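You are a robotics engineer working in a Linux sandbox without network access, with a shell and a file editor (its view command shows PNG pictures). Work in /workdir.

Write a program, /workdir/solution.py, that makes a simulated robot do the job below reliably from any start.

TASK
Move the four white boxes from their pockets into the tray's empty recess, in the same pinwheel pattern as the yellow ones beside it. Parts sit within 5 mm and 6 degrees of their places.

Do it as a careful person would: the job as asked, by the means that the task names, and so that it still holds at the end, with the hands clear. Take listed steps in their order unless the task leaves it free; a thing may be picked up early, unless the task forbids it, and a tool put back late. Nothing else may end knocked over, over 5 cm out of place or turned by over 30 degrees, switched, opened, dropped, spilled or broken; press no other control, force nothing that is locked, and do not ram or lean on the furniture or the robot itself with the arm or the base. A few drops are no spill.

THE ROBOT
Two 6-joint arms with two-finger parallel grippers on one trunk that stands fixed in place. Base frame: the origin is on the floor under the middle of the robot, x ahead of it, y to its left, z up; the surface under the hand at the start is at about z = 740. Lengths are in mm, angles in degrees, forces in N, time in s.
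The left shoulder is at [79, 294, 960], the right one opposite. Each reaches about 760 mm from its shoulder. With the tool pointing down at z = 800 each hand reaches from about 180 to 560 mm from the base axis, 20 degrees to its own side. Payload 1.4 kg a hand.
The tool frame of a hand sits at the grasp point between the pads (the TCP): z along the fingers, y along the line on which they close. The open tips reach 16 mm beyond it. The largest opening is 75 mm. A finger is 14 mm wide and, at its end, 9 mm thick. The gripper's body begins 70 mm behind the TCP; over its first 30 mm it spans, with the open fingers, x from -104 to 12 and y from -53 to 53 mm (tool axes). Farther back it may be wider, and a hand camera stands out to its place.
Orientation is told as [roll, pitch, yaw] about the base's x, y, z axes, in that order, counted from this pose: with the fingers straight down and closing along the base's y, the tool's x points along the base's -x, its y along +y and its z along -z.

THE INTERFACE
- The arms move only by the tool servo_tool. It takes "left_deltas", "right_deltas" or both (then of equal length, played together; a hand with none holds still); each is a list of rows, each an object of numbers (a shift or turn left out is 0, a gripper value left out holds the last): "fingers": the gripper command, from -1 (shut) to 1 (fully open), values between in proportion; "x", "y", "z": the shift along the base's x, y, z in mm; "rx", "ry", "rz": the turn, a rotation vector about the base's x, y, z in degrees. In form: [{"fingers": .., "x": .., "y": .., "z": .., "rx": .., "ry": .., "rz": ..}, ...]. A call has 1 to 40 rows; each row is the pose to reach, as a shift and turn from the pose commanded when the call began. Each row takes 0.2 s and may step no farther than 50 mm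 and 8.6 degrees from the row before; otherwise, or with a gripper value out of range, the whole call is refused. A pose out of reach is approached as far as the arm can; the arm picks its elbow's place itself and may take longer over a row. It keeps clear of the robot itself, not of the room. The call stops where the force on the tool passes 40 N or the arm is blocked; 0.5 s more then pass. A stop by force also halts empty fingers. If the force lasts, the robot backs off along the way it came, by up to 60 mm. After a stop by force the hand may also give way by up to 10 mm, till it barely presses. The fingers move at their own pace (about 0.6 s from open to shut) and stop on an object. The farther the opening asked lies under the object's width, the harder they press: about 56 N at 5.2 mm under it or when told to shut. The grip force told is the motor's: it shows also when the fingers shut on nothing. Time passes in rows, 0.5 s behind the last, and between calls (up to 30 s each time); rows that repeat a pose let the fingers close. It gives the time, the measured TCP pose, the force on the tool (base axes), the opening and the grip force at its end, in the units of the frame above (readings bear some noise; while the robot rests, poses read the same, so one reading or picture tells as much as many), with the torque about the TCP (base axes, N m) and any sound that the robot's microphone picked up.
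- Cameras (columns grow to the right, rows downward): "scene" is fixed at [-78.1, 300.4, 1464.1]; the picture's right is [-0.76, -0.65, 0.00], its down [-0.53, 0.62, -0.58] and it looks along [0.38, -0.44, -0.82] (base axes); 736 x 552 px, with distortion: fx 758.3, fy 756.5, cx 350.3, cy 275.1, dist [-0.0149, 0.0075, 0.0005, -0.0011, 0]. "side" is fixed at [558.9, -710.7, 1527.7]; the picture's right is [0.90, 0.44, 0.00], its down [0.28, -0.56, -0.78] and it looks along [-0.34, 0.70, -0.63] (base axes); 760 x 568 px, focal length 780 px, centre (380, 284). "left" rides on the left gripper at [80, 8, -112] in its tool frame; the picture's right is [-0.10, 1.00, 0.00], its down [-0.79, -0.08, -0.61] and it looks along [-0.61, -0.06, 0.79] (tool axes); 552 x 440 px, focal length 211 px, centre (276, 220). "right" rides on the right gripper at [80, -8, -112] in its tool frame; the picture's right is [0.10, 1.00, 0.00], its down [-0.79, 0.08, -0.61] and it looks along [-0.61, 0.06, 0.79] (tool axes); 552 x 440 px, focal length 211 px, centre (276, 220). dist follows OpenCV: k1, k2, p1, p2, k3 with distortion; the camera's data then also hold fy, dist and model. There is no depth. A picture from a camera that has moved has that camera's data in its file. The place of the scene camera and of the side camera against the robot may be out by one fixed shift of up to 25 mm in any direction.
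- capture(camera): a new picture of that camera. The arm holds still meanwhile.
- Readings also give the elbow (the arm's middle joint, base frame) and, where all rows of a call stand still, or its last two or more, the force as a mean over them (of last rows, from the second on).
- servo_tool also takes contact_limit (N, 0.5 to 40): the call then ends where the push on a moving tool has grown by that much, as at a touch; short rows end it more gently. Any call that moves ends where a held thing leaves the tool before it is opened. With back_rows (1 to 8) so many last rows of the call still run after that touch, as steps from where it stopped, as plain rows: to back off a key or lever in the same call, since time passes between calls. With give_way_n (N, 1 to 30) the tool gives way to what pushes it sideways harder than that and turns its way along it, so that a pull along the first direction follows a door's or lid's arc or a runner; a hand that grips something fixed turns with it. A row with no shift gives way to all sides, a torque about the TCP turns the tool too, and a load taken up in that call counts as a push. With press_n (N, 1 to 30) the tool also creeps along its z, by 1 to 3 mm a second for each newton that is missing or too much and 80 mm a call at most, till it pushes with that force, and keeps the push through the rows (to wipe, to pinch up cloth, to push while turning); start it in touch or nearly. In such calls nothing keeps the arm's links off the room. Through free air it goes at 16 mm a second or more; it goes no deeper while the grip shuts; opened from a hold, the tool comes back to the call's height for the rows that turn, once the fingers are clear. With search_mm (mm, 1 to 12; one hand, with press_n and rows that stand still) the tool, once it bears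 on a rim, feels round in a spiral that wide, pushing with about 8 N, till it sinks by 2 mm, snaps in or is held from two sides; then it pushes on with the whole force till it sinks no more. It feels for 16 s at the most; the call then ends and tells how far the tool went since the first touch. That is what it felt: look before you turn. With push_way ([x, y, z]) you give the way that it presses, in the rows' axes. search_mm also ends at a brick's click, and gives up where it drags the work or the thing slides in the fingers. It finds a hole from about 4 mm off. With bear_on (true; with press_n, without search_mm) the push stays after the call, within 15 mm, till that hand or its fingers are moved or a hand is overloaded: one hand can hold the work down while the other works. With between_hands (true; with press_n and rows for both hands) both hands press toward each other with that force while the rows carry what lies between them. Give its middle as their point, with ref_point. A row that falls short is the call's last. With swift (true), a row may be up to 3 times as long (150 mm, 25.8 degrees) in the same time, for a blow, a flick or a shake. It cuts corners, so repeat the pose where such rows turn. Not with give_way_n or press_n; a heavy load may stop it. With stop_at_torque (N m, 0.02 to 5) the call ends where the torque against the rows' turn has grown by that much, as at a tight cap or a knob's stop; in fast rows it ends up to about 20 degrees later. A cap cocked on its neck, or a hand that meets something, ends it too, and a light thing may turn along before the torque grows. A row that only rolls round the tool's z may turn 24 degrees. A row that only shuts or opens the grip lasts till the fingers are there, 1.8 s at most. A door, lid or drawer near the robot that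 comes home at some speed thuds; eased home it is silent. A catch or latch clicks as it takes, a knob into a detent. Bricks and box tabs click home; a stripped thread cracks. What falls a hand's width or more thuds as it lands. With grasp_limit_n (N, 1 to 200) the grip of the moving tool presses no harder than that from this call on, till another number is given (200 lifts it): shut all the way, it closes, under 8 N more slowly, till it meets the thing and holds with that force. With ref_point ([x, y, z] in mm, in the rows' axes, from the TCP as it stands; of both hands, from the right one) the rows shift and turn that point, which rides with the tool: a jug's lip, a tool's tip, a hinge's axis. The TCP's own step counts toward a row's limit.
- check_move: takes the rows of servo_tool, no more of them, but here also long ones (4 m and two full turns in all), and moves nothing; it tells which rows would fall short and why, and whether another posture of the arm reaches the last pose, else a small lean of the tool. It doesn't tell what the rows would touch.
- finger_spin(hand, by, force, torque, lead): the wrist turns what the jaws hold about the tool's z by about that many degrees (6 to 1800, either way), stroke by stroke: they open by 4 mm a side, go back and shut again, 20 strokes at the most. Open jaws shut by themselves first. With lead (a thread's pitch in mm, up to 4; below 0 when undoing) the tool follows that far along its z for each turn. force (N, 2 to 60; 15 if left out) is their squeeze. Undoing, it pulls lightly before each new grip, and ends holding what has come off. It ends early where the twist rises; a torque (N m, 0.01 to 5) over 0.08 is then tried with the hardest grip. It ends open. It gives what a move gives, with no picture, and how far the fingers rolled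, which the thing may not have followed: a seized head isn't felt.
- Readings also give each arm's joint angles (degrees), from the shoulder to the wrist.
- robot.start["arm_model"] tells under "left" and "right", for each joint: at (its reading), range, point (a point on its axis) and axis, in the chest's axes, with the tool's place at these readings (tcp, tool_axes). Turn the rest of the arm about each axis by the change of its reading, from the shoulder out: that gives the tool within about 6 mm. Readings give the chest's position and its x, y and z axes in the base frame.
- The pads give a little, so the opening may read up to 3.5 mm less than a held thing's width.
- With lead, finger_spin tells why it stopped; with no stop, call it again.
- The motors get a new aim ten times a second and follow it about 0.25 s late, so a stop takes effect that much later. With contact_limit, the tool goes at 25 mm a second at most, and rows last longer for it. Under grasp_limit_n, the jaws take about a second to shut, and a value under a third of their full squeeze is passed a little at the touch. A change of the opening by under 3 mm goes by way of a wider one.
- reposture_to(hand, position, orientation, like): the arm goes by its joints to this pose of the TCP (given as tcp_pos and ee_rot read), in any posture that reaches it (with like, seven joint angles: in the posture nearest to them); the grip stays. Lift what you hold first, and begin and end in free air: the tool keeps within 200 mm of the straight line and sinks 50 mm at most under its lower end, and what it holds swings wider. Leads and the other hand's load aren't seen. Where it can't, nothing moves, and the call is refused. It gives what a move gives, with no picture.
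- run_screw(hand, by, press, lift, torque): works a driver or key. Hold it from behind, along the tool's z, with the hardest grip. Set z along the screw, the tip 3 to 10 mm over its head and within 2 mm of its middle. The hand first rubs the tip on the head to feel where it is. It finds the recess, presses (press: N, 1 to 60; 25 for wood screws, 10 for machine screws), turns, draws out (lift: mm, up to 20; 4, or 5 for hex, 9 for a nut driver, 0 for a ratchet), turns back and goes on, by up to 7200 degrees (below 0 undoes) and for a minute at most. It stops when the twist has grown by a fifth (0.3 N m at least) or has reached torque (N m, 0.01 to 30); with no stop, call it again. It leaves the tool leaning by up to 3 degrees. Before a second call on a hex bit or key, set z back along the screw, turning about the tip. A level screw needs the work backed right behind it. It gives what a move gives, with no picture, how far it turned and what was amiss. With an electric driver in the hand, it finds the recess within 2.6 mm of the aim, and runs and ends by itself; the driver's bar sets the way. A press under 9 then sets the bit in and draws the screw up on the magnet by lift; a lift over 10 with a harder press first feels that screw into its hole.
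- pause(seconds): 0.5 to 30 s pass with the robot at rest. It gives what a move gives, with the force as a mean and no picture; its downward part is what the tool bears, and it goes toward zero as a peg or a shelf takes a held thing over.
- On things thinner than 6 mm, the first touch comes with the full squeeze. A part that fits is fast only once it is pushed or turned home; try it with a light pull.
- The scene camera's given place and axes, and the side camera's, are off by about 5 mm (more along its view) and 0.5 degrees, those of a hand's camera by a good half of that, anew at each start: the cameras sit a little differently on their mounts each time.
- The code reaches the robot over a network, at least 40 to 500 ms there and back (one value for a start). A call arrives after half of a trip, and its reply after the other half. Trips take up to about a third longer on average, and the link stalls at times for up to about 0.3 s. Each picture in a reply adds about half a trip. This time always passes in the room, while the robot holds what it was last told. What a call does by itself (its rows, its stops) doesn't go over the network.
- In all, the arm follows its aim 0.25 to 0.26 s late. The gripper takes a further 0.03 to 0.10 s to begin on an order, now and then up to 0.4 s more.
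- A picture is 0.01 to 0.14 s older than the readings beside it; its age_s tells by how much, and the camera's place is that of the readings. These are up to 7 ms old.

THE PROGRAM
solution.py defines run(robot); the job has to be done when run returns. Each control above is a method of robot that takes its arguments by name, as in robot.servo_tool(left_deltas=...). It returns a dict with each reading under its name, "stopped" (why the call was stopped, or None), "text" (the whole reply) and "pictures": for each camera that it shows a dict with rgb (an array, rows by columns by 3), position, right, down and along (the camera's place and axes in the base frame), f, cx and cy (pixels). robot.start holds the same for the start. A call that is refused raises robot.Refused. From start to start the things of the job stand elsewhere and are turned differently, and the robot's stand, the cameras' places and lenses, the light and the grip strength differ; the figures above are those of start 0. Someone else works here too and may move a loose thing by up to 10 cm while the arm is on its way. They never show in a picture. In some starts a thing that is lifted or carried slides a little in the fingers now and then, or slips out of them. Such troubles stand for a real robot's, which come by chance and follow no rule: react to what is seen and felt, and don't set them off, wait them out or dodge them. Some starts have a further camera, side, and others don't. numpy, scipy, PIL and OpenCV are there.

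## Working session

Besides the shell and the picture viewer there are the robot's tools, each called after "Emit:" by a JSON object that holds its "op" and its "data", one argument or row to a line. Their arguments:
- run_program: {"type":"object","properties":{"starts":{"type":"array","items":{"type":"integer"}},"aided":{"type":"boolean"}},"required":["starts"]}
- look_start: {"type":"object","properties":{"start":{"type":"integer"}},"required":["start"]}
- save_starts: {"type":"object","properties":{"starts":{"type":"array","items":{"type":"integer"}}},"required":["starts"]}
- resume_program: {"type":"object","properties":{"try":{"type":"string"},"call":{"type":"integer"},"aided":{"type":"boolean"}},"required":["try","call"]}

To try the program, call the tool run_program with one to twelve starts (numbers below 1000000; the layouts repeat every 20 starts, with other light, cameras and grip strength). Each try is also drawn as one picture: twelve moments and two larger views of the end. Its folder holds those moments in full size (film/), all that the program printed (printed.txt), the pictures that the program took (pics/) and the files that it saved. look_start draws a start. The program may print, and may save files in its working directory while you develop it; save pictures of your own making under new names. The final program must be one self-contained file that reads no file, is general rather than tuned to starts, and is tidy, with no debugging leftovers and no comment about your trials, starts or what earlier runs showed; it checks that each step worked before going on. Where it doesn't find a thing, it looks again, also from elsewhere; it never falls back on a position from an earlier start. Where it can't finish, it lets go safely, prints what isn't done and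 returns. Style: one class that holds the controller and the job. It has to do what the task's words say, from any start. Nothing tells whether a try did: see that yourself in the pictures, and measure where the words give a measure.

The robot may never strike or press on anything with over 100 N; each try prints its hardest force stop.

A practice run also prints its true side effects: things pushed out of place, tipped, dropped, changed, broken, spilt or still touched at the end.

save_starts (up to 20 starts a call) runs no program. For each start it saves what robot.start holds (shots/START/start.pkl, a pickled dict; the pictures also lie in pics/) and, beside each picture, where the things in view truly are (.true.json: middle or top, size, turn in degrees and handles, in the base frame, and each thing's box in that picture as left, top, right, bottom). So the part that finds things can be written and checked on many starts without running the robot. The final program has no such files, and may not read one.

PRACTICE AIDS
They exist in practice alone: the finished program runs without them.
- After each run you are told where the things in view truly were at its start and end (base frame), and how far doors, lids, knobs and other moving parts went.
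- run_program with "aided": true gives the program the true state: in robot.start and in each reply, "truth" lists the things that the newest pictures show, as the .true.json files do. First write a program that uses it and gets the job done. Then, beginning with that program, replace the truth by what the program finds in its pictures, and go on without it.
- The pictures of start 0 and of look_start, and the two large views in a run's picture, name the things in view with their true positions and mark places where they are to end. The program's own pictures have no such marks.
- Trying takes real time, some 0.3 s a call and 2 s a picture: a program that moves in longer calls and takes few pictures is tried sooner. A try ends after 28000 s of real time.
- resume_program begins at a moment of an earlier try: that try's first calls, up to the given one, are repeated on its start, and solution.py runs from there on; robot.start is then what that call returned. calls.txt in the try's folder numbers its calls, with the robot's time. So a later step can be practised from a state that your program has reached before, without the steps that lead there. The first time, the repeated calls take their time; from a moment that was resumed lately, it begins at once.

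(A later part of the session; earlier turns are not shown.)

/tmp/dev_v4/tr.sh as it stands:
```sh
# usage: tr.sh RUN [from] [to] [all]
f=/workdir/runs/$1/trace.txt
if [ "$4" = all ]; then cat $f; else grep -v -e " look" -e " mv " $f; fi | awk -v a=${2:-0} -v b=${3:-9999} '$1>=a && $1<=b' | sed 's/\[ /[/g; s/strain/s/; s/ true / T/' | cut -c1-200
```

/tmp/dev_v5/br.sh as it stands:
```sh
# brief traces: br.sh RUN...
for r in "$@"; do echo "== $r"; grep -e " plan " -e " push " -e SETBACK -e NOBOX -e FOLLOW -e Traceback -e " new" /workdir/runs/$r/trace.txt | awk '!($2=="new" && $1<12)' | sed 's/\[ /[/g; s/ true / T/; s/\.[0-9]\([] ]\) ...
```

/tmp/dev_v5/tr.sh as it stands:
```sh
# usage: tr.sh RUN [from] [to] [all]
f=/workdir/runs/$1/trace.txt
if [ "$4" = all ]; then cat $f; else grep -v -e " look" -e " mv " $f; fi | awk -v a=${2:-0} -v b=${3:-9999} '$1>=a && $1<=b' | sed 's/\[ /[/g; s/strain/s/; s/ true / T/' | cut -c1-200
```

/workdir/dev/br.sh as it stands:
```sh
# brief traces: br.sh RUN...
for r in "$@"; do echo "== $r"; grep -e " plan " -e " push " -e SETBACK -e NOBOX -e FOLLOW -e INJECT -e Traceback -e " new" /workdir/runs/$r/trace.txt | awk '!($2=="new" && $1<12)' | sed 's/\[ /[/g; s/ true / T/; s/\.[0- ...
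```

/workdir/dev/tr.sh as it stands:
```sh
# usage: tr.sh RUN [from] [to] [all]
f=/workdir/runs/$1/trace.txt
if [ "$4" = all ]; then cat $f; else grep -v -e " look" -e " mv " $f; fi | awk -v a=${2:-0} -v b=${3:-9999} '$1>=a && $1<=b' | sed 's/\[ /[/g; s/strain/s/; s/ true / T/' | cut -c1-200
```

```bash
cd /workdir/dev; sh br.sh 020_start150 020_start155 020_start143| uniq | sed 's/plan //; s/back //' | cut -c1-120
```

```text
== 020_start150
  3 right box [-71 0 18 0 0 0] slot [26 -78 18 0 0 90] grip [-2 0 16 0 -15 0] 28 0 0 1 9.2s
 41 right box [-71 53 18 0 0 0] slot [69 -93 18 0 0 180] grip [2 0 16 0 -15 180] 28 0 0 1 5.7s
 57 SETBACK the box slipped out of the fingers
 64 new [-49 32 22 0 -1 177] 1.00 75 T[-50 32 22] -94 0
 64 right box [-71 -104 18 0 0 0] slot [40 -35 18 0 0 0] grip [-0 -2 16 0 -15 90] 56 0 0 1 6.7s
 77 INJECT drop 11 12
 78 SETBACK the box slipped out of the fingers
 84 new [56 -33 20 -6 0 168] 0.98 88 T[56 -33 21] -101 7
 84 right box [56 -33 20 -6 0 168] slot [19 -35 23 0 0 0] grip [-0 -2 16 0 -15 90] 56 21 0 1 6.3s
118 push right axis 0 box [22 -37 22 0 1 0] way [-11 -3 24 0 -15 90] 0.0
136 right box [-71 -51 18 0 0 0] slot [83 -50 18 0 0 -90] grip [-0 -2 16 0 -15 90] 56 0 0 1 4.6s
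153 INJECT drop 3 4
154 SETBACK the box slipped out of the fingers
159 new [85 -62 20 -6 -3 68] 0.98 88 T[85 -62 21] 158 6
159 right box [85 -62 20 -6 -3 68] slot [83 -50 18 0 0 -90] grip [-0 -2 16 0 -15 90] 56 0 3 2 4.5s
171 SETBACK the box slipped out of the fingers
176 new [78 -61 21 -4 -2 63] 0.94 85 T[78 -61 20] 153 4
176 right box [78 -61 21 -4 -2 63] slot [83 -29 23 0 0 -90] grip [-0 -2 16 0 -15 90] 56 21 3 2 4.6s
207 right box [74 -32 22 0 2 -91] slot [83 -29 23 0 0 -90] grip [-0 -2 16 0 -15 90] 56 21 3 2 4.2s
217 SETBACK the box slipped out of the fingers
222 new [72 -54 18 -1 0 91] 0.97 72 T[72 -54 18] -178 0
222 push right axis 0 box [28 -35 18 1 1 0] way [-11 -3 24 0 -15 90] 0.0
242 right box [-49 32 22 0 -1 177] slot [90 -93 23 0 0 180] grip [0 2 16 0 -15 -90] 56 21 1 0 2.1s
278 push right axis 0 box [89 -91 22 0 0 178] way [-11 3 24 0 -15 -90] 0.7
== 020_start155
  3 left box [-71 -52 17 0 0 0] slot [83 -50 18 0 0 -90] grip [-0 -2 16 0 -15 90] 56 0 0 1 10.5s
 30 left box [-71 -104 18 0 0 0] slot [69 -93 18 0 0 180] grip [-0 -3 16 0 -20 90] 56 0 0 1 7.0s
 44 INJECT drop 8 12
 45 SETBACK the box slipped out of the fingers
 51 newSIDE [48 -80 22 0 2 122] 0.96 85 T[47 -80 23] 91 92
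 51 left box [48 -80 22 0 2 122] STAGE [-16 -65 29 -50 0 90] grip [0 1 16 0 -5 -90] 56 None 5 2 11.6s
 65 INJECT drop 2 3
 66 SETBACK the box slipped out of the fingers
 73 new [-32 -63 22 0 0 88] 0.96 81 T[-32 -63 22] 178 0
 73 right box [-71 0 18 0 0 0] slot [69 -93 18 0 0 180] grip [0 3 16 0 -20 -90] 56 0 0 1 6.9s
 77 NOBOX [-71 0 18 0 0 -179] 0.25 20 T[-72 0 18] -90 0
 77 SETBACK the box is not where it was
 80 NOBOX [84 -49 18 1 0 -90] 0.35 28 T[84 -49 18] -1 0
 80 newSIDE [148 -52 14 -14 0 89] 0.95 80 T[84 -49 18] -1 0
 80 new [-14 45 19 -1 1 1] 0.93 80 T[26 50 18] -180 0
 80 left box [-14 45 19 -1 1 1] slot [26 -78 18 0 0 90] grip [2 0 16 0 -15 180] 28 0 0 2 10.4s
 84 NOBOX [-14 45 19 1 -1 -178] 0.30 20 T[26 50 18] -180 0
 84 SETBACK the box is not where it was
 88 new [-71 0 18 0 0 0] 0.96 77 T[-72 0 18] -90 0
 88 left box [148 -52 14 -14 0 89] STAGE [-16 15 29 -50 0 90] grip [0 1 16 0 -10 -90] 56 None 8 2 14.0s
 91 NOBOX [148 -52 14 -14 0 89] 0.11 9 T[84 -49 18] -1 0
 91 SETBACK the box is not where it was
 94 new [84 -49 18 1 0 -90] 0.96 77 T[84 -49 18] -1 0
 94 right box [-32 -63 22 0 0 88] slot [69 -93 18 0 0 180] grip [0 3 16 0 -20 -90] 56 0 0 1 9.0s
 98 NOBOX [-32 -63 22 0 0 88] 0.43 36 T[-32 -63 22] 178 0
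 98 SETBACK the box is not where it was
101 FOLLOW_TRAY
101 new [-31 -63 22 0 0 87] 0.90 76 T[-32 -63 22] 178 0
101 left box [-71 52 18 0 0 0] slot [40 -35 18 0 0 0] grip [-3 0 16 0 -20 0] 28 0 0 6 9.0s
105 FOLLOW_TRAY
141 left box [-31 -63 22 0 0 87] slot [26 -78 18 0 0 90] grip [2 0 16 0 -15 180] 28 0 0 4 5.3s
184 left box [-71 0 18 0 0 0] slot [90 -93 23 0 0 180] grip [-0 -5 16 0 -30 90] 56 21 4 0 2.4s
218 push right axis 0 box [92 -90 22 0 2 -179] way [-11 4 23 0 -40 -90] 2.1
222 NOBOX [92 -90 22 0 2 -179] 0.39 33 T[91 -90 21] -90 6
222 SETBACK the box is not where it was
227 new [91 -89 22 4 -6 0] 0.88 77 T[91 -90 21] -90 6
227 push left axis 0 box [91 -89 22 4 -6 0] way [-11 -4 23 0 -40 90] 3.1
== 020_start143
  3 right box [-71 -104 19 -4 0 0] slot [26 -78 18 0 0 90] grip [0 2 16 0 -15 -90] 56 0 0 1 10.8s
 40 right box [-70 0 18 0 -1 0] slot [69 -93 18 0 0 180] grip [2 0 16 0 -15 180] 28 0 0 1 4.1s
 85 right box [-70 53 18 0 0 0] slot [83 -50 18 0 0 -90] grip [3 0 16 0 -20 180] 28 0 0 1 4.2s
100 INJECT drop 1 2
136 right box [-70 -51 18 0 -1 0] slot [19 -35 23 0 0 0] grip [-0 -2 16 0 -15 90] 56 21 1 0 1.8s
155 INJECT drop 3 4
156 SETBACK the box slipped out of the fingers
161 new [31 -16 23 0 0 159] 0.98 91 T[32 -15 22] -111 0
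161 right box [31 -16 23 0 0 159] STAGE [-16 -25 23 0 0 90] grip [-2 0 16 0 -15 0] 28 None 5 2 4.3s
193 new [-16 -28 22 -1 0 89] 0.96 72 T[-17 -28 22] -1 0
193 left box [-16 -28 22 -1 0 89] slot [19 -35 23 0 0 0] grip [0 3 16 0 -20 -90] 56 21 2 0 1.9s
236 push left axis 0 box [21 -37 21 -1 4 0] way [-11 3 24 0 -15 -90] 0.0
```

```bash
cd /workdir/dev; ls; wc -l p*.py dbg.py; sh tr.sh 020_start155 60 108 all | cut -c1-220 | head -150
```

```text
base.py
br.sh
cal1.py
cal2.pkl
cal2.py
cal3.py
chk.py
core.py
dbg.py
ex.sh
kin.py
mk.sh
mkx.sh
off.py
ov.py
p0_head.py
p0_init.py
p1_vision.py
p2_boxes.py
p3_arm.py
p4_look.py
p5_job.py
p6_tail.py
plot.py
t1.py
t10.py
t11.py
t12.py
t13.py
t14.py
t15.py
t16.py
t17.py
t18.py
t19.py
t2.py
t20.py
t21.py
t3.py
t4.pkl
t4.py
t5.py
t6.py
t7.py
t8.py
t9.py
tr.sh
vw.py
x2.py
x3.py
x_base.py
zoom.py
  166 p0_head.py
   16 p0_init.py
  292 p1_vision.py
   82 p2_boxes.py
  208 p3_arm.py
  214 p4_look.py
  462 p5_job.py
    2 p6_tail.py
    6 plot.py
   69 dbg.py
 1517 total
 60 mv l 3 [0 0 0 0 0 0] -> [46.6 -79.6 36.9 -0.3 -5.0 34.1] F [0.2 0.5 1.0] op 55.5  t 163.2
 61 look 0.84 69 tool [46.8 -79.2 36.7 -0.3 -5.1 34.2] err [-10.2 -0.1 0.1 -0.0 1.7 -1.6]
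 61 box [49.5 -79.1 21.3 -0.5 0.3 125.7] 0.91 42 T[46 -79 23] 79.0 93
 62 mv l 5 [0.0 0.0 20.0 -0.0 0.0 -0.0] -> [45.6 -78.6 50.9 0.3 -4.9 34.2] F [-0.4 -0.1 -0.5] op 55.5  t 165.3
 62 SET_DOWN
 63 mv l 2 [0.0 0.0 -1.0 0.0 0.0 -0.0] -> [45.6 -78.6 51.0 0.3 -4.9 34.2] F [0.1 -0.9 -0.1] op 55.5  t 166.4
 64 mv l 16 [-74.9 14.8 26.2 14.6 -48.3 -32.1] -> [-27.1 -64.7 80.7 -3.4 -53.5 1.3] F [0.2 0.1 -0.1] op 55.5  t 170.6
 65 look 0.81 183 tool [-23.7 -61.0 73.3 -0.3 -53.6 -2.0] err [-6.8 3.6 -7.3 2.0 1.7 -2.2]
 65 held [-11.0 -62.7 65.2 -47.5 0.2 87.8] 0.78 57 [-0.4 0.1 0.4 0.0 1.5 -0.0] s [0.0 0.0 0.0] T[-16 -62 65] 175.0 44
 65 INJECT drop 2 3
 66 mv l 10 [-5.6 -2.7 -9.9 0.2 -1.0 2.2] -> [-29.1 -63.7 65.9 -0.3 -55.3 -0.0] F [0.0 0.0 0.3] op 0.1  t 177.0
 66 SETBACK the box slipped out of the fingers
 66 RECOVER
 66 LET_GO
 67 mv l 3 [0 0 0 0 0 0] -> [-28.9 -63.4 66.0 -0.3 -55.4 -0.1] F [-0.2 -0.4 -0.4] op 16.8  t 178.5
 68 mv l 2 [0.0 0.0 5.0 0.0 0.0 0.0] -> [-30.0 -62.5 66.8 0.3 -55.1 -0.6] F [0.0 0.3 -0.7] op 16.8  t 179.5
 68 SURVEY
 69 mv l 9 [85.0 -1.7 43.2 -0.1 35.1 0.4] -> [55.1 -65.2 115.8 1.6 -21.0 0.4] F [-1.6 0.4 -1.1] op 16.8  t 182.3
 70 mv l 3 [0 0 0 0 0 0] -> [56.1 -66.1 115.5 1.4 -20.9 0.4] F [1.6 -0.5 0.3] op 74.9  t 183.9
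 71 look 0.92 183 tool [51.5 -69.8 120.3 -0.2 -21.0 1.2] err [-11.4 -0.0 -2.5 0.5 1.6 -1.9]
 71 box [84.7 -49.3 18.4 1.8 0.2 -90.3] 0.97 78 T[84 -49 18] -1.0 0
 72 mv l 7 [-67.7 4.7 49.7 0.0 11.0 -1.1] -> [-14.6 -63.3 163.8 1.2 -9.4 0.2] F [0.4 -0.1 0.3] op 74.9  t 191.7
 73 look 0.97 266 tool [-13.2 -62.1 166.0 0.9 -9.2 0.6] err [-10.0 1.1 -0.3 0.2 1.7 -1.6]
 73 box [-32.2 -63.2 22.2 -0.2 -0.5 88.0] 0.96 81 T[-32 -63 22] 178.0 0
 73 new [-32.2 -63.2 22.2 -0.2 -0.5 88.0] 0.96 81 T[-32 -63 22] 178.0 0
 73 PLAN
 73 plan right box [-71.2 0.3 18.2 -0.0 -0.6 0.5] slot [69.2 -93.0 18.0 0.0 0.0 180.0] grip [0.0 3.8 16.8 0.0 -20.0 -90.0] 56.0 back 0.0 0.8 1.3 6.9s
 73 PICK
 74 mv l 17 [-135.1 307.8 74.0 -0.9 9.2 -0.8] -> [-147.5 243.9 244.9 -0.0 -0.2 0.1] F [0.4 -0.2 -0.6] op 74.9  t 209.3
 75 mv r 3 [0 0 0 0 0 0] -> [-147.7 -452.4 240.1 0.0 -0.4 -0.0] F [-0.7 0.6 0.4] op 75.0  t 210.6
 76 mv r 23 [76.1 449.0 -167.1 15.5 -15.4 89.6] -> [-72.4 -7.7 74.2 -5.2 -17.2 91.3] F [-0.3 -1.0 -0.5] op 75.0  t 216.1
 77 look -0.41 0 tool [-72.4 -7.7 74.2 -5.2 -17.2 91.3] err [42.9 0.0 0.8 1.1 -3.5 -1.4]
 77 NOBOX [-71.2 0.3 18.2 0.0 0.6 -179.5] 0.25 20 T[-72 0 18] -90.0 0
 77 SETBACK the box is not where it was
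 77 RECOVER
 77 LET_GO
 78 mv r 2 [0.0 0.0 5.0 0.0 0.0 0.0] -> [-72.9 -7.4 77.4 -5.0 -16.9 91.3] F [-0.6 -2.0 -0.7] op 75.0  t 222.3
 78 SURVEY
 79 mv r 17 [97.9 -56.8 32.6 6.2 1.4 -89.6] -> [23.6 -61.2 109.1 4.7 -22.7 -0.8] F [-0.3 -1.0 0.3] op 75.0  t 226.7
 80 look -0.39 0 tool [23.6 -61.2 109.1 4.7 -22.7 -0.8] err [42.9 0.0 0.8 1.1 -3.5 -1.4]
 80 NOBOX [84.7 -49.3 18.4 1.8 0.2 -90.3] 0.35 28 T[84 -49 18] -1.0 0
 80 box [148.3 -52.7 14.9 -14.0 -0.0 89.9] 0.95 80 T[84 -49 18] -1.0 0
 80 box [-14.8 45.6 19.0 -1.4 1.1 1.2] 0.93 80 T[26 50 18] -180.0 0
 80 newSIDE [148.3 -52.7 14.9 -14.0 -0.0 89.9] 0.95 80 T[84 -49 18] -1.0 0
 80 new [-14.8 45.6 19.0 -1.4 1.1 1.2] 0.93 80 T[26 50 18] -180.0 0
 80 PLAN
 80 plan left box [-14.8 45.6 19.0 -1.4 1.1 1.2] slot [26.2 -78.5 18.0 0.0 0.0 90.0] grip [2.8 -0.0 16.7 0.0 -15.0 180.0] 28.0 back 0.0 0.5 2.8 10.4s
 80 PICK
 81 mv r 21 [-171.9 -393.2 130.9 -4.5 22.7 -0.2] -> [-148.0 -455.2 240.1 0.6 0.2 -0.5] F [-0.3 0.2 -0.5] op 75.0  t 256.7
 82 mv l 3 [0 0 0 0 0 0] -> [-149.1 244.0 245.0 -0.3 -0.0 -0.1] F [0.1 -0.7 -0.1] op 44.8  t 258.1
 83 mv l 15 [131.6 -198.4 -171.2 0.5 -15.0 1.3] -> [-20.9 47.6 73.9 -0.6 -14.8 0.9] F [-0.6 -0.3 0.4] op 44.8  t 262.0
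 84 look 0.83 174 tool [-21.6 46.4 74.3 -1.1 -14.8 0.9] err [-10.7 -0.1 0.1 -0.2 1.7 -1.7]
 84 NOBOX [-14.8 45.6 19.0 1.4 -1.1 -178.8] 0.30 20 T[26 50 18] -180.0 0
 84 SETBACK the box is not where it was
 84 RECOVER
 84 LET_GO
 85 mv l 2 [0.0 0.0 5.0 -0.0 0.0 -0.0] -> [-19.8 45.8 77.1 -1.1 -14.9 0.9] F [-0.3 0.1 0.7] op 44.8  t 266.5
 85 SURVEY
 86 mv l 7 [5.0 -0.3 92.9 1.0 14.9 -0.8] -> [-13.2 44.3 175.5 0.8 -0.7 0.2] F [-1.8 0.1 -0.3] op 44.8  t 268.9
 87 mv l 3 [0 0 0 0 0 0] -> [-12.8 43.9 175.4 0.6 -0.8 0.3] F [0.7 0.8 -0.3] op 74.8  t 270.4
 88 look 0.91 290 tool [-13.1 42.2 177.0 -0.0 -1.1 0.4] err [-11.1 -1.7 1.7 -0.8 1.3 -1.6]
 88 box [-71.6 0.2 18.0 0.9 -0.4 0.3] 0.96 77 T[-72 0 18] -90.0 0
 88 new [-71.6 0.2 18.0 0.9 -0.4 0.3] 0.96 77 T[-72 0 18] -90.0 0
 88 PLAN
 88 plan left box [148.3 -52.7 14.9 -14.0 -0.0 89.9] STAGE [-16.0 15.0 29.0 -50.0 0.0 90.0] grip [0.0 1.9 16.4 0.0 -10.0 -90.0] 56.0 back None 8.5 2.1 14.0s
 88 PICK
 89 mv l 3 [0 0 0 0 0 0] -> [-13.4 42.7 176.6 -0.0 -1.0 0.4] F [-0.6 -0.5 0.3] op 74.8  t 295.3
 90 mv l 12 [156.0 -95.3 -108.2 0.1 -22.9 -0.5] -> [142.5 -52.7 67.2 -0.9 -23.5 0.2] F [-0.8 0.3 0.0] op 74.8  t 298.4
 91 look 0.74 86 tool [142.5 -49.1 63.8 0.9 -23.7 -0.4] err [-11.0 1.9 -1.7 0.8 1.2 -1.5]
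 91 NOBOX [148.3 -52.7 14.9 -14.0 -0.0 89.9] 0.11 9 T[84 -49 18] -1.0 0
 91 SETBACK the box is not where it was
 91 RECOVER
 91 LET_GO
 92 mv l 3 [0.0 0.0 6.2 -0.0 0.0 0.0] -> [141.1 -48.3 66.3 1.2 -23.3 -0.5] F [-1.5 1.1 -0.5] op 74.8  t 303.1
 92 SURVEY
 93 mv l 9 [-102.8 -4.6 103.7 -1.1 3.3 0.1] -> [39.1 -51.3 170.7 0.3 -20.2 0.1] F [1.4 -1.3 1.8] op 74.8  t 306.0
 94 look 0.86 197 tool [38.6 -51.9 170.4 -0.1 -19.9 -0.0] err [-11.5 1.3 -2.0 0.4 1.5 -1.8]
 94 box [84.8 -49.2 18.2 1.4 0.1 -90.6] 0.96 77 T[84 -49 18] -1.0 0
 94 new [84.8 -49.2 18.2 1.4 0.1 -90.6] 0.96 77 T[84 -49 18] -1.0 0
 94 PLAN
 94 plan right box [-32.2 -63.2 22.2 -0.2 -0.5 88.0] slot [69.2 -93.0 18.0 0.0 0.0 180.0] grip [0.0 3.8 16.8 0.0 -20.0 -90.0] 56.0 back 0.0 0.8 1.3 9.0s
 94 PICK
 95 mv l 18 [-186.9 297.5 69.6 0.1 19.9 -0.0] -> [-147.6 243.9 241.3 0.6 -0.4 0.1] F [-0.1 -0.5 0.7] op 74.8  t 327.2
 96 mv r 3 [0 0 0 0 0 0] -> [-146.8 -455.8 241.1 0.5 -0.1 -0.5] F [-0.2 -0.1 -1.2] op 75.0  t 328.4
 97 mv r 21 [110.5 392.9 -164.1 -0.9 -19.9 -1.5] -> [-35.5 -65.2 77.5 -0.4 -19.8 -2.1] F [-1.0 0.0 0.9] op 75.0  t 333.5
 98 look -0.31 0 tool [-35.5 -65.2 77.5 -0.4 -19.8 -2.1] err [42.9 -0.0 0.8 1.1 -3.5 -1.4]
 98 NOBOX [-32.2 -63.2 22.2 -0.2 -0.5 88.0] 0.43 36 T[-32 -63 22] 178.0 0
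 98 SETBACK the box is not where it was
 98 RECOVER
 98 LET_GO
 99 mv r 2 [0.0 0.0 5.0 0.0 0.0 0.0] -> [-36.1 -65.1 79.4 -0.7 -19.6 -2.0] F [0.8 0.6 0.1] op 75.0  t 339.9
 99 SURVEY
100 mv r 6 [61.1 0.9 30.6 0.6 -0.4 2.3] -> [24.3 -61.7 115.5 0.1 -20.7 -0.6] F [-0.9 -1.1 0.3] op 75.0  t 342.1
101 FOLLOW_TRAY
101 look 0.93 261 tool [-33.2 -58.7 117.2 0.8 -19.9 -0.7] err [44.4 -1.2 2.5 1.7 -2.7 -1.4]
101 box [85.8 -49.2 18.2 1.0 0.2 -90.5] 0.90 72 T[84 -49 18] -1.0 0
101 box [-31.8 -63.2 22.6 -0.8 0.2 87.8] 0.90 76 T[-32 -63 22] 178.0 0
101 new [-31.8 -63.2 22.6 -0.8 0.2 87.8] 0.90 76 T[-32 -63 22] 178.0 0
101 PLAN
101 plan left box [-71.2 52.8 18.1 -0.1 -0.8 0.1] slot [40.8 -35.5 18.0 0.0 0.0 0.0] grip [-3.8 0.0 16.8 0.0 -20.0 0.0] 28.0 back 0.0 0.8 6.5 9.0s
101 PICK
102 mv r 21 [-174.1 -391.5 122.8 -0.6 19.9 0.6] -> [-206.6 -448.3 235.2 0.7 0.7 0.7] F [0.0 0.5 0.8] op 75.0  t 371.4
103 mv l 3 [0 0 0 0 0 0] -> [-207.4 248.1 241.7 0.5 -0.4 0.3] F [0.3 -0.6 0.6] op 44.9  t 372.8
104 mv l 15 [132.3 -195.3 -168.7 -0.5 -19.6 -0.3] -> [-77.9 52.8 73.3 -0.8 -19.4 -0.3] F [-1.3 0.2 0.5] op 44.9  t 376.6
105 FOLLOW_TRAY
105 look 0.96 181 tool [-18.3 47.5 74.8 -1.4 -19.2 -0.2] err [-11.3 1.9 -0.5 -0.1 1.7 -1.8]
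105 box [-71.4 52.1 17.7 0.5 -1.7 0.2] 0.91 73 T[-72 52 18] -90.0 0
106 mv l 12 [-57.0 4.6 -19.2 1.3 -0.8 0.9] -> [-73.2 52.2 52.9 0.3 -20.0 0.1] F [0.0 0.0 0.0] op 44.9  t 387.4
107 look 0.80 181 tool [-72.9 52.9 51.8 0.5 -19.8 -0.0] err [-11.0 2.7 -1.6 0.0 1.9 -1.9]
107 box [-70.9 52.4 17.8 0.3 -0.3 0.1] 0.85 68 T[-72 52 18] -90.0 0
108 look 0.81 182 tool [-72.6 52.6 52.3 0.4 -19.8 -0.0] err [-10.8 2.4 -1.1 0.0 1.9 -1.9]
108 box [-71.0 52.8 18.0 0.4 -0.4 1.0] 0.81 65 T[-72 52 18] -90.0 0
```

```bash
cd /workdir/dev; cat p0_head.py p0_init.py p1_vision.py
```

```text
"""Packs four white boxes into the tray's empty recess, in the pattern of the yellow ones.

The arms' readings are some millimetres and degrees off, so the work is steered by the hand
cameras: in each picture the edges of tray, fingers and boxes are fitted to their known shapes.
Poses are 4 x 4 matrices, in millimetres. The tray frame has its origin on the table under the
tray's middle, x from the pockets toward the recesses and z up.
"""
from functools import cache
from itertools import product
from types import SimpleNamespace

import cv2
import numpy as np
from scipy.spatial.transform import Rotation

HANDS = ("left", "right")
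TABLE_Z = 740.0

# The tray and the boxes, in the tray frame.
TRAY_HALF = np.array([120.0, 160.0])
TRAY_TOP = 12.0
FLOOR = 7.0
POCKETS = [np.array([-72.0, 52.0 * k]) for k in range(-2, 3)]
POCKET_HALF = np.array([29.0, 15.0])
RECESS = np.array([55.0, -64.25])
RECESS_HALF = np.array([43.75, 43.75])
PATTERN = np.array([55.0, 64.25])
PATTERN_HALF = np.array([42.6, 42.6, 11.0])
HANDLE_BARS = [((0.0, 149.0 * side, 48.0), (56.0, 6.0, 6.0)) for side in (-1, 1)] + [
    ((50.0 * end, 149.0 * side, 27.0), (6.0, 6.0, 27.0)) for side in (-1, 1) for end in (-1, 1)]
BOX_HALF = np.array([28.0, 14.0, 11.0])
ON_SIDE_HALF = BOX_HALF[[0, 2, 1]]
BEVEL = 1.0
SLOT_OFFSET = np.array([14.25, 28.75])
STAGES = [(-16.0, y) for y in (-105.0, -65.0, -25.0, 15.0)]
CLUTTER_TOP = 33.0

# A finger's outline in the tool frame, y counted from its pad: camera-side edge and sloping edge.
FINGER_FRONT = np.array([[7, 2.0, 12.5], [7, 3.8, 2.5], [7, 7.3, -16.5], [7, 17.7, -40.5], [7, 22.0, -50.5]])
FINGER_BACK = np.array([[7, 0, 12.5], [-8.5, 0, 12.5], [-20, 0, 0], [-35.5, 0, -17], [-70, 0, -43.5]])
# The room that a finger takes up, in steps from its tip: each step's back (x), underside (z) and thickness.
FINGER_STEPS = np.array([[-7.5, 17.5, 9.0], [-32.5, 5.0, 9.0], [-53.5, -13.0, 18.0], [-76.0, -34.0, 22.0]])
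CAMERA_BODY = (88.0, 0.0, -123.0)
CAMERA_HALF = np.array([17.0, 25.0, 17.0])
GRIP_DEPTH = 13.0
GRIP_PLAY = 17.0
SET_BACK = 21.0
PUSH_GAP = 2.0
PUSH_HEIGHT = 6.0
DOWNWARD = np.diag([-1.0, 1.0, -1.0, 1.0])

# The robot's own beam along the table's near edge, in the base frame.
BEAM = (58.0, 0.0, 828.0)
BEAM_HALF = np.array([100.0, 900.0, 40.0])

# Costs in planning: of putting a box down on the way, and of what cannot be done.
DETOUR = 8.0
HOPELESS = 100.0

ELBOW_LEAST = 38.0
JOINT_MARGIN = 7.0
STRAIN_LIMIT = 28.0
PARKING = {"left": (270.0, 350.0, 980.0), "right": (270.0, -350.0, 980.0)}
OUTLOOKS = [(-100, -40), (-100, -150), (-90, 90), (-10, -70), (0, -210), (0, 130), (-170, -60), (70, -100)]

# Offsets of the hand, in millimetres and degrees, from which a doubtful fit of the tray is begun.
SCATTER = np.vstack([np.zeros(6), *(np.diag([8, 8, 8, 3.5, 3.5, 3.5]) * sign for sign in (-1, 1))])

# How a dropped box may lie, other than flat on its ground: its half size, its top's rise, its roll and pitch.
POSTURES = [(ON_SIDE_HALF, 6, 0, 0), (BOX_HALF, 20, 0, 0)] + [
    (BOX_HALF, rise, roll * sign, pitch * sign) for sign in (-1, 1)
    for rise, roll, pitch in ((0, 10, 0), (0, 0, 6), (8, 28, 0), (10, 0, 20))]
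TIPPING_TURN = 50.0

# How an edge shows in a picture.
YELLOW, RIM, GROOVE, STEP, CREASE, DARK = range(6)


def shift(x=0.0, y=0.0, z=0.0):
    pose = np.eye(4)
    pose[:3, 3] = x, y, z
    return pose


def turn(x=0.0, y=0.0, z=0.0):
    pose = np.eye(4)
    pose[:3, :3] = Rotation.from_rotvec([x, y, z], degrees=True).as_matrix()
    return pose


def inverse(pose):
    return np.linalg.inv(pose)


def carried(pose, points):
    return np.asarray(points) @ pose[:3, :3].T + pose[:3, 3]


def heading(pose):
    return np.degrees(np.arctan2(pose[1, 0], pose[0, 0]))


def rotation_vector(matrix):
    return Rotation.from_matrix(matrix[:3, :3]).as_rotvec(degrees=True)


def tilt(pose):
    return np.degrees(np.arccos(np.clip(pose[2, 2], -1, 1)))


def gap(goal, pose):
    """Shift and turn that lead from pose to goal, in the axes that both are given in."""
    return np.r_[goal[:3, 3] - pose[:3, 3], rotation_vector(goal[:3, :3] @ pose[:3, :3].T)]


def moved(pose, step):
    """The pose after a shift and a turn about its own origin, both in the outer axes."""
    result = turn(*step[3:]) @ pose
    result[:3, 3] = pose[:3, 3] + step[:3]
    return result


def between(start, goal, part):
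    """A tool pose part of the way to goal; the hand turns the way that keeps it facing ahead."""
    bearings = [heading(pose @ turn(z=90)) - 90 for pose in (start @ DOWNWARD, goal @ DOWNWARD)]
    first, last = (np.array(bearings) + 180) % 360 - 180
    rest = gap(turn(z=-last) @ goal, turn(z=-first) @ start)[3:]
    pose = turn(z=first + part * (last - first)) @ turn(*rest * part) @ turn(z=-first) @ start
    pose[:3, 3] = start[:3, 3] + part * (goal[:3, 3] - start[:3, 3])
    return pose


def corners(half):
    return np.array(list(product((-1, 1), repeat=3))) * half


def best_fit(fits):
    return max(fits, key=lambda fit: fit.merit)


def sole(half):
    """Points all over a box's underside."""
    return np.array(list(product(np.linspace(-1, 1, 7), np.linspace(-1, 1, 4), [-1]))) * half


def edge(start, end, outward, kind, spacing=4.0, margin=2.5):
    """Samples of a straight edge, one row each: point, direction, outward direction, kind."""
    start, end = np.asarray(start, float), np.asarray(end, float)
    length = np.linalg.norm(end - start)
    along = (end - start) / length
    reach = np.linspace(margin, length - margin, max(2, round(length / spacing)))
    return np.c_[start + reach[:, None] * along, np.tile(np.r_[along, outward, kind], (len(reach), 1))]


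def sides(middle, half):
    """The four sides of a level rectangle: both ends and the outward direction."""
    for axis, sign in product((0, 1), (-1, 1)):
        outward, along = sign * np.eye(2)[axis], np.eye(2)[1 - axis]
        centre = middle + outward * half[:2]
        yield centre - along * half[:2], centre + along * half[:2], outward


class Setback(Exception):
    """A step did not work out; the job goes on from a fresh look."""


class PinwheelPacker:
    def __init__(self, robot):
        self.robot = robot
        self.state = dict(robot.start)
        self.arms = {hand: self.arm_model(hand) for hand in HANDS}
        self.grips = self.list_grips()
        self.pushers = self.list_pushers()
        self.hand = None
        self.tray = shift(400, 0, TABLE_Z)
        self.slots = []
        self.boxes = []
        self.lost_at = []
        self.held = None
        self.strain = np.zeros(3)
        self.failed_poses = []

    # ---- Pictures and edge fitting

    @staticmethod
    def develop(picture):
        """A picture with the layers that the edge search uses, and its camera's pose as read."""
        rgb = cv2.GaussianBlur(picture["rgb"].astype(np.float32), (0, 0), 0.6)
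        red, green, blue = cv2.split(rgb)
        total = red + green + blue + 20
        yellowness = (np.minimum(red, green) - blue) / total
        greenness = (green - red) / total
        read = shift(*picture["position"])
        axes = np.c_[picture["right"], picture["down"], picture["along"]]
        read[:3, :3] = Rotation.from_matrix(axes).as_matrix()
        return SimpleNamespace(
            rgb=rgb, tint=cv2.merge([yellowness, greenness, np.log(total)]), read=read,
            focal=picture["f"], centre=np.array([picture["cx"], picture["cy"]]) - 0.5,
            clear=np.ones(total.shape, np.uint8))

    @staticmethod
    def pixels(view, points):
        """Where points, given in the camera's frame, show in the picture."""
        return points[..., :2] / np.maximum(points[..., 2:], 1.0) * view.focal + view.centre

    @staticmethod
    def sample(layer, pixels):
        pixels = pixels.astype(np.float32)
        flat = pixels.reshape(len(pixels), -1, 2)
        values = cv2.remap(layer, flat[..., 0], flat[..., 1], cv2.INTER_LINEAR)
        return values.reshape(pixels.shape[:-1] + layer.shape[2:])

    @staticmethod
    def hidden(eye, points, solids):
        """Which points lie behind or in one of the solids, each a pose and a half size."""
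        result = np.zeros(len(points), bool)
        for pose, half in solids:
            local = inverse(pose)
            origin = carried(local, eye)
            ray = carried(local, points) - origin + 1e-9
            first, second = (-half - origin) / ray, (half - origin) / ray
            enter, leave = np.minimum(first, second).max(1), np.maximum(first, second).min(1)
            result |= (enter < leave) & (enter < 1) & (leave > 0)
        return result

    def profiles(self, view, pose, edges, window):
        """For each edge sample in sight, how much it looks like its edge at offsets across it."""
        points = carried(pose, edges[:, :3])
        spot = self.pixels(view, points)
        height, width = view.clear.shape
        seen = (points[:, 2] > 25) & np.all((spot > 3) & (spot < [width - 4, height - 4]), axis=1)
        column, row = spot[seen].round().astype(int).T
        seen[seen] = (view.clear[row, column] > 0) | (edges[seen, 9] == DARK)
        edges, spot = edges[seen], spot[seen]
        if not len(edges):
            return None
        along = self.pixels(view, carried(pose, edges[:, :3] + edges[:, 3:6])) - spot
        along /= np.linalg.norm(along, axis=1, keepdims=True) + 1e-9
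        across = np.c_[-along[:, 1], along[:, 0]]
        outward = self.pixels(view, carried(pose, edges[:, :3] + edges[:, 6:9])) - spot
        across *= np.where((outward * across).sum(1) < 0, -1, 1)[:, None]
        offsets = np.arange(-window - 2, window + 2.01, 0.25)
        grid = (spot[:, None, None] + across[:, None, None] * offsets[:, None, None]
                + along[:, None, None] * np.array([-1.5, 0.0, 1.5])[:, None])
        rgb, tint = self.sample(view.rgb, grid).mean(2), self.sample(view.tint, grid).mean(2)
        level = rgb.mean(2)
        step = np.linalg.norm(rgb[:, 5:-11] - rgb[:, 11:-5], axis=2) / (level.mean(1)[:, None] + 10)
        drop = tint[:, :-16] - tint[:, 16:]
        groove = (np.minimum(level[:, 2:-14], level[:, 14:-2]) - level[:, 8:-8]) / (level[:, 8:-8] + 10)
        ridge = (level[:, 8:-8] - np.maximum(level[:, 2:-14], level[:, 14:-2])) / (level[:, 8:-8] + 10)
        by_kind = np.stack([step * np.clip(drop[..., 0] / 0.15, 0, 1),
                            step * np.clip(-drop[..., 1] / 0.04, 0, 1),
                            2 * groove, step, step + 4 * ridge.clip(0),
                            step * np.clip(-drop[..., 2] / 0.3, 0, 1)])
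        response = by_kind[edges[:, 9].astype(int), np.arange(len(edges))]
        return SimpleNamespace(edges=edges, spot=spot, across=across, offsets=offsets[8:-8], response=response)

    @staticmethod
    def matches(found, window):
        """The best offset of each profile, to a fraction of a pixel, and whether it is a clear one."""
        response, offsets = found.response, found.offsets
        peak = np.zeros_like(response, bool)
        peak[:, 1:-1] = (response[:, 1:-1] > response[:, :-2]) & (response[:, 1:-1] >= response[:, 2:])
        merit = peak * np.sqrt(np.clip(response, 0, 0.6)) * np.exp(-0.5 * (offsets / window) ** 2)
        best = np.clip(merit.argmax(1), 1, len(offsets) - 2)
        rows = np.arange(len(best))
        before, top, after = (response[rows, best + k] for k in (-1, 0, 1))
        fraction = np.clip(0.5 * (before - after) / (before - 2 * top + after - 1e-9), -1, 1)
        return offsets[best] + 0.25 * fraction, peak[rows, best] & (top > 0.06)

    def fit(self, view, pose, edges_from, prior, spread, windows, pivot=np.eye(4)):
        """Fits a body's pose in the camera's frame to its edges in the picture, starting from pose.

        edges_from(eye) gives the edge samples that show from that point, in the body's frame.
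        spread tells how far the body may lie from prior, along and about the axes of pivot.
        Returns the pose, the share of samples that agree with it, their number, and the product of both.
        """
        stiffness = np.diag(1 / np.square(np.asarray(spread, float)))
        result = SimpleNamespace(pose=pose, share=0.0, count=0, merit=0.0)
        for window in windows:
            found = self.profiles(view, result.pose, edges_from(inverse(result.pose)[:3, 3]), window)
            if found is None:
                break
            offset, clear = self.matches(found, window)
            goal = found.spot + found.across * offset[:, None]
            local, across, scale = carried(inverse(pivot), found.edges[:, :3]), found.across, max(0.35, window / 4)
            frame = result.pose @ pivot
            for _ in range(4):
                points = carried(frame, local)
                miss = ((goal - self.pixels(view, points)) * across).sum(1)
                pull = np.c_[across, -(across * points[:, :2]).sum(1) / points[:, 2]]
                pull = (pull * view.focal / points[:, 2:]) @ frame[:3, :3]
                slope = np.c_[pull, np.radians(np.cross(local, pull))]
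                weight = clear / (1 + (miss / scale) ** 2) / (3 * scale) ** 2
                home = gap(inverse(frame) @ prior @ pivot, np.eye(4))
                step = np.linalg.solve(slope.T @ (slope * weight[:, None]) + stiffness,
                                       slope.T @ (miss * weight) + stiffness @ home)
                frame = frame @ moved(np.eye(4), step)
            agree = clear & (np.abs(miss) < 0.8)
            result = SimpleNamespace(pose=frame @ inverse(pivot), share=agree.mean(), count=int(agree.sum()),
                                     merit=agree.mean() * agree.sum())
        return result

    def slid_into_place(self, view, pose, edges, window):
        """The pose after the swing of the camera that lays the edges best onto the picture's."""
        found = self.profiles(view, pose, edges, window)
        if found is None:
            return pose
        response = cv2.dilate(np.clip(found.response, 0, 0.3).astype(np.float32), np.ones((1, 17)))
        steps = np.arange(-window, window + 1, 2.0)
        swings = np.array(list(product(steps, steps, np.arange(-4.5, 5, 1.5) * window / 30)))
        x, y = ((found.spot - view.centre) / view.focal).T
        flow = np.stack([np.c_[1 + x * x, x * y], np.c_[x * y, 1 + y * y],
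                         np.radians(np.c_[-y, x]) * view.focal])
        index = ((swings @ (flow * found.across).sum(2) + window) * 4).round().astype(int)
        inside = (index >= 0) & (index < response.shape[1])
        votes = (response[np.arange(len(x)), np.clip(index, 0, response.shape[1] - 1)] * inside).sum(1)
        right, down, roll = swings[votes.argmax()]
        return turn(np.degrees(-down / view.focal), np.degrees(right / view.focal), roll) @ pose

    # ---- The shapes

    def beam(self):
        return inverse(self.tray) @ shift(*BEAM), BEAM_HALF

    def fixtures(self):
        """The yellow pattern, the robot's beam and the tray's handles, as poses and half sizes."""
        handles = [(shift(*middle), np.array(half)) for middle, half in HANDLE_BARS]
        return [(shift(*PATTERN, FLOOR + BOX_HALF[2]), PATTERN_HALF), self.beam(), *handles]

    def solids(self, without=None):
        """The fixtures and the white boxes."""
        return self.fixtures() + [(box.pose, box.half) for box in self.boxes if box is not without]

    def screens(self, without=None):
        """The solids as they block the view: the beam's place is only roughly known, the handles are round."""
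        margins = [-0.4, -10.0] + [-2.0] * len(HANDLE_BARS) + [1.3] * len(self.boxes)
        return [(pose, half + margin) for (pose, half), margin in zip(self.solids(without), margins)]

    def tray_edges(self, eye):
        rows = []
        for start, end, outward in sides(np.zeros(2), TRAY_HALF):
            facing = (eye[:2] - start) @ outward > 0
            for z, kind in ((0.0, RIM), (TRAY_TOP, STEP)) if facing else ((TRAY_TOP, RIM),):
                rows.append(edge([*start, z], [*end, z], [*outward, 0], kind, 7, 14))
        hollows = [(RECESS, RECESS_HALF)] + [
            (pocket, POCKET_HALF) for pocket in POCKETS
            if all(np.linalg.norm(box.pose[:2, 3] - pocket) > 20 for box in self.boxes)]
        for middle, half in hollows:
            for start, end, outward in sides(middle, half):
                if (eye[:2] - start) @ outward < 0:
                    rows.append(edge([*start, FLOOR + 2], [*end, FLOOR + 2], [*outward, 0], GROOVE, 4, 4))
        top = FLOOR + 2 * BOX_HALF[2] - 0.2
        for start, end, outward in sides(PATTERN, PATTERN_HALF):
            facing = (eye[:2] - start) @ outward > 0
            rows.append(edge([*start, top], [*end, top], [*outward, 0], STEP if facing else YELLOW, 6))
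            if facing and (eye[:2] - start) @ outward > 0.25 * eye[2]:
                rows.append(edge([*start + outward, TRAY_TOP - 1], [*end + outward, TRAY_TOP - 1],
                                 [*outward, 0], YELLOW, 6))
        rows = np.vstack(rows)
        base = shift(z=FLOOR / 2), np.r_[TRAY_HALF, FLOOR / 2] - 0.2
        return rows[~self.hidden(eye, rows[:, :3], [base, *self.screens()])]

    def box_edges(self, box, pose, eye):
        """The box's rounded edges that show from eye, in its own frame; a resting box's foot is left out."""
        rows, normals = [], np.eye(3)
        for axis, first, second in product(range(3), (-1, 1), (-1, 1)):
            faces = first * normals[axis - 1], second * normals[axis - 2]
            middle = (faces[0] + faces[1]) * (box.half - BEVEL)
            sight = (eye - middle) / np.linalg.norm(eye - middle)
            narrow, wide = sorted(faces, key=lambda face: face @ sight)
            foot = middle[2] < 0 and box is not self.held
            sliver = 0 < narrow @ sight < 0.08 and wide[2] == 0
            if wide @ sight > 0.08 and not foot and not sliver:
                crease = narrow @ sight > 0.08
                bulge = narrow + wide if crease else narrow * (wide @ sight) - wide * min(0, narrow @ sight)
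                middle = middle + BEVEL * bulge / np.linalg.norm(bulge)
                run = normals[axis] * box.half
                rows.append(edge(middle - run, middle + run, narrow, CREASE if crease else STEP, 2.5))
        rows = np.vstack(rows)
        solids = self.screens(without=box) + [(shift(z=TRAY_TOP / 2), np.r_[TRAY_HALF, TRAY_TOP / 2])]
        return rows[~self.hidden(carried(pose, eye), carried(pose, rows[:, :3]), solids)]

    @staticmethod
    def finger_outline(opening, side):
        return [(line + [0, opening / 2, 0]) * [1, side, 1] for line in (FINGER_FRONT, FINGER_BACK)]

    def finger_edges(self, opening):
        rows = []
        for side in (-1, 1):
            front, back = self.finger_outline(opening, side)
            for line, outward in ((front, side), (back[:4], -side)):
                rows += [edge(start, end, [0, outward, 0], DARK, 1.5, 2)
                         for start, end in zip(line[:-1], line[1:])]
        return np.vstack(rows)

    def mask_gripper(self, view, opening):
        """Marks what the hand's own fingers and body hide."""
        outlines = [[[7, -70, -50], [7, 70, -50], [7, 70, -110], [7, -70, -110]]]
        for side in (-1, 1):
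            front, back = self.finger_outline(opening, side)
            outlines.append(np.vstack([front[::-1], back]))
        for outline in outlines:
            spots = self.pixels(view, carried(inverse(view.mount), outline))
            cv2.fillPoly(view.clear, [spots.round().astype(np.int32)], 0)
        view.clear = cv2.erode(view.clear, np.ones((7, 7), np.uint8))

    def calibrate(self, view, arm, opening):
        """Finds from the open fingers where the camera really sits on the hand."""
        edges = self.finger_edges(opening)
        nominal = inverse(arm.read_mount)
        trials = [self.fit(view, shift(z=depth) @ nominal, lambda eye: edges, nominal, [6, 6, 6, 0.2, 0.2, 0.2],
                           (12, 8, 5, 3, 2, 1.5)) for depth in (-8, 0, 8)]
        arm.mount_fits.append(max(trials, key=lambda trial: trial.share))
        best = max(fit.share for fit in arm.mount_fits)
        steps = [gap(inverse(fit.pose), arm.read_mount) for fit in arm.mount_fits if fit.share >= 0.85 * best]
        arm.mount = moved(arm.read_mount, np.median(steps, axis=0))

    # ---- Finding the tray

    def fit_tray(self, view, guess, doubt, offsets=((0,) * 6,)):
        """Fits the tray's pose in the camera's frame, from a guess and from offsets to it.

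        doubt tells by how many millimetres and degrees the guess may have the hand wrong.
        """
        pivot = inverse(view.mount @ guess)
        trials = []
        for offset in offsets:
            start = guess @ pivot @ moved(np.eye(4), np.array(offset)) @ inverse(pivot)
            if doubt[0] > 3:
                start = self.slid_into_place(view, start, self.tray_edges(inverse(start)[:3, 3]),
                                             24 if doubt[0] < 12 else 34)
            trials.append(self.fit(view, start, self.tray_edges, guess, np.repeat(doubt, 3), (6, 4, 2.5, 1.5), pivot))
        return best_fit(trials)

    def yellow_spots(self, view):
        """The base-frame places of yellow patches as large as the pattern, the likeliest first."""
        count, labels = cv2.connectedComponents(
            cv2.morphologyEx((view.tint[..., 0] > 0.2).astype(np.uint8), cv2.MORPH_CLOSE, np.ones((5, 5))))
        spots = []
        for label in range(1, count):
            rows, columns = np.nonzero(labels == label)
            rays = np.c_[(np.c_[columns, rows] - view.centre) / view.focal, np.ones(len(rows))]
            rays = rays @ view.read[:3, :3].T
            if len(rows) < 80 or rays[:, 2].max() > -0.2:
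                continue
            points = view.read[:3, 3] + rays * (TABLE_Z + FLOOR + 18 - view.read[2, 3]) / rays[:, 2:]
            middle, size, _ = cv2.minAreaRect(points[:, :2].astype(np.float32))
            if 25 < min(size) and max(size) < 150 and 100 < middle[0] < 800 and abs(middle[1]) < 550:
                spots.append((np.abs(np.array(size) - 90).sum(), np.array(middle)))
        return [middle for _, middle in sorted(spots, key=lambda spot: spot[0])]

    def find_tray(self, view):
        """The tray's pose in the camera's frame, found afresh; None where it doesn't show."""
        trials = []
        for spot in self.yellow_spots(view)[:2]:
            guesses = [inverse(view.read) @ shift(*spot, TABLE_Z) @ turn(z=angle) @ shift(*-PATTERN)
                       for angle in range(0, 360, 6)]
            guesses.sort(key=lambda guess: -self.tray_likeness(view, guess))
            trials += [self.fit_tray(view, guess, (25, 5)) for guess in guesses[:4]]
        trials = [trial for trial in trials if trial.share > 0.4 and trial.count > 70]
        if trials:
            return self.fit_tray(view, best_fit(trials).pose, (25, 5), SCATTER).pose
        return None

    def tray_likeness(self, view, pose):
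        """How far the mat is green just outside the tray's outline and not inside it."""
        ring = np.vstack([np.linspace(start, end, 15) for start, end, _ in sides(np.zeros(2), TRAY_HALF)])
        green = []
        for scale in (1.1, 0.9):
            spot = self.pixels(view, carried(pose, np.c_[ring * scale, np.full(len(ring), TRAY_TOP)]))
            green.append(self.sample(view.tint, spot[None])[0, :, 1] > 0.04)
        return green[0].sum() - 2 * green[1].sum()
```

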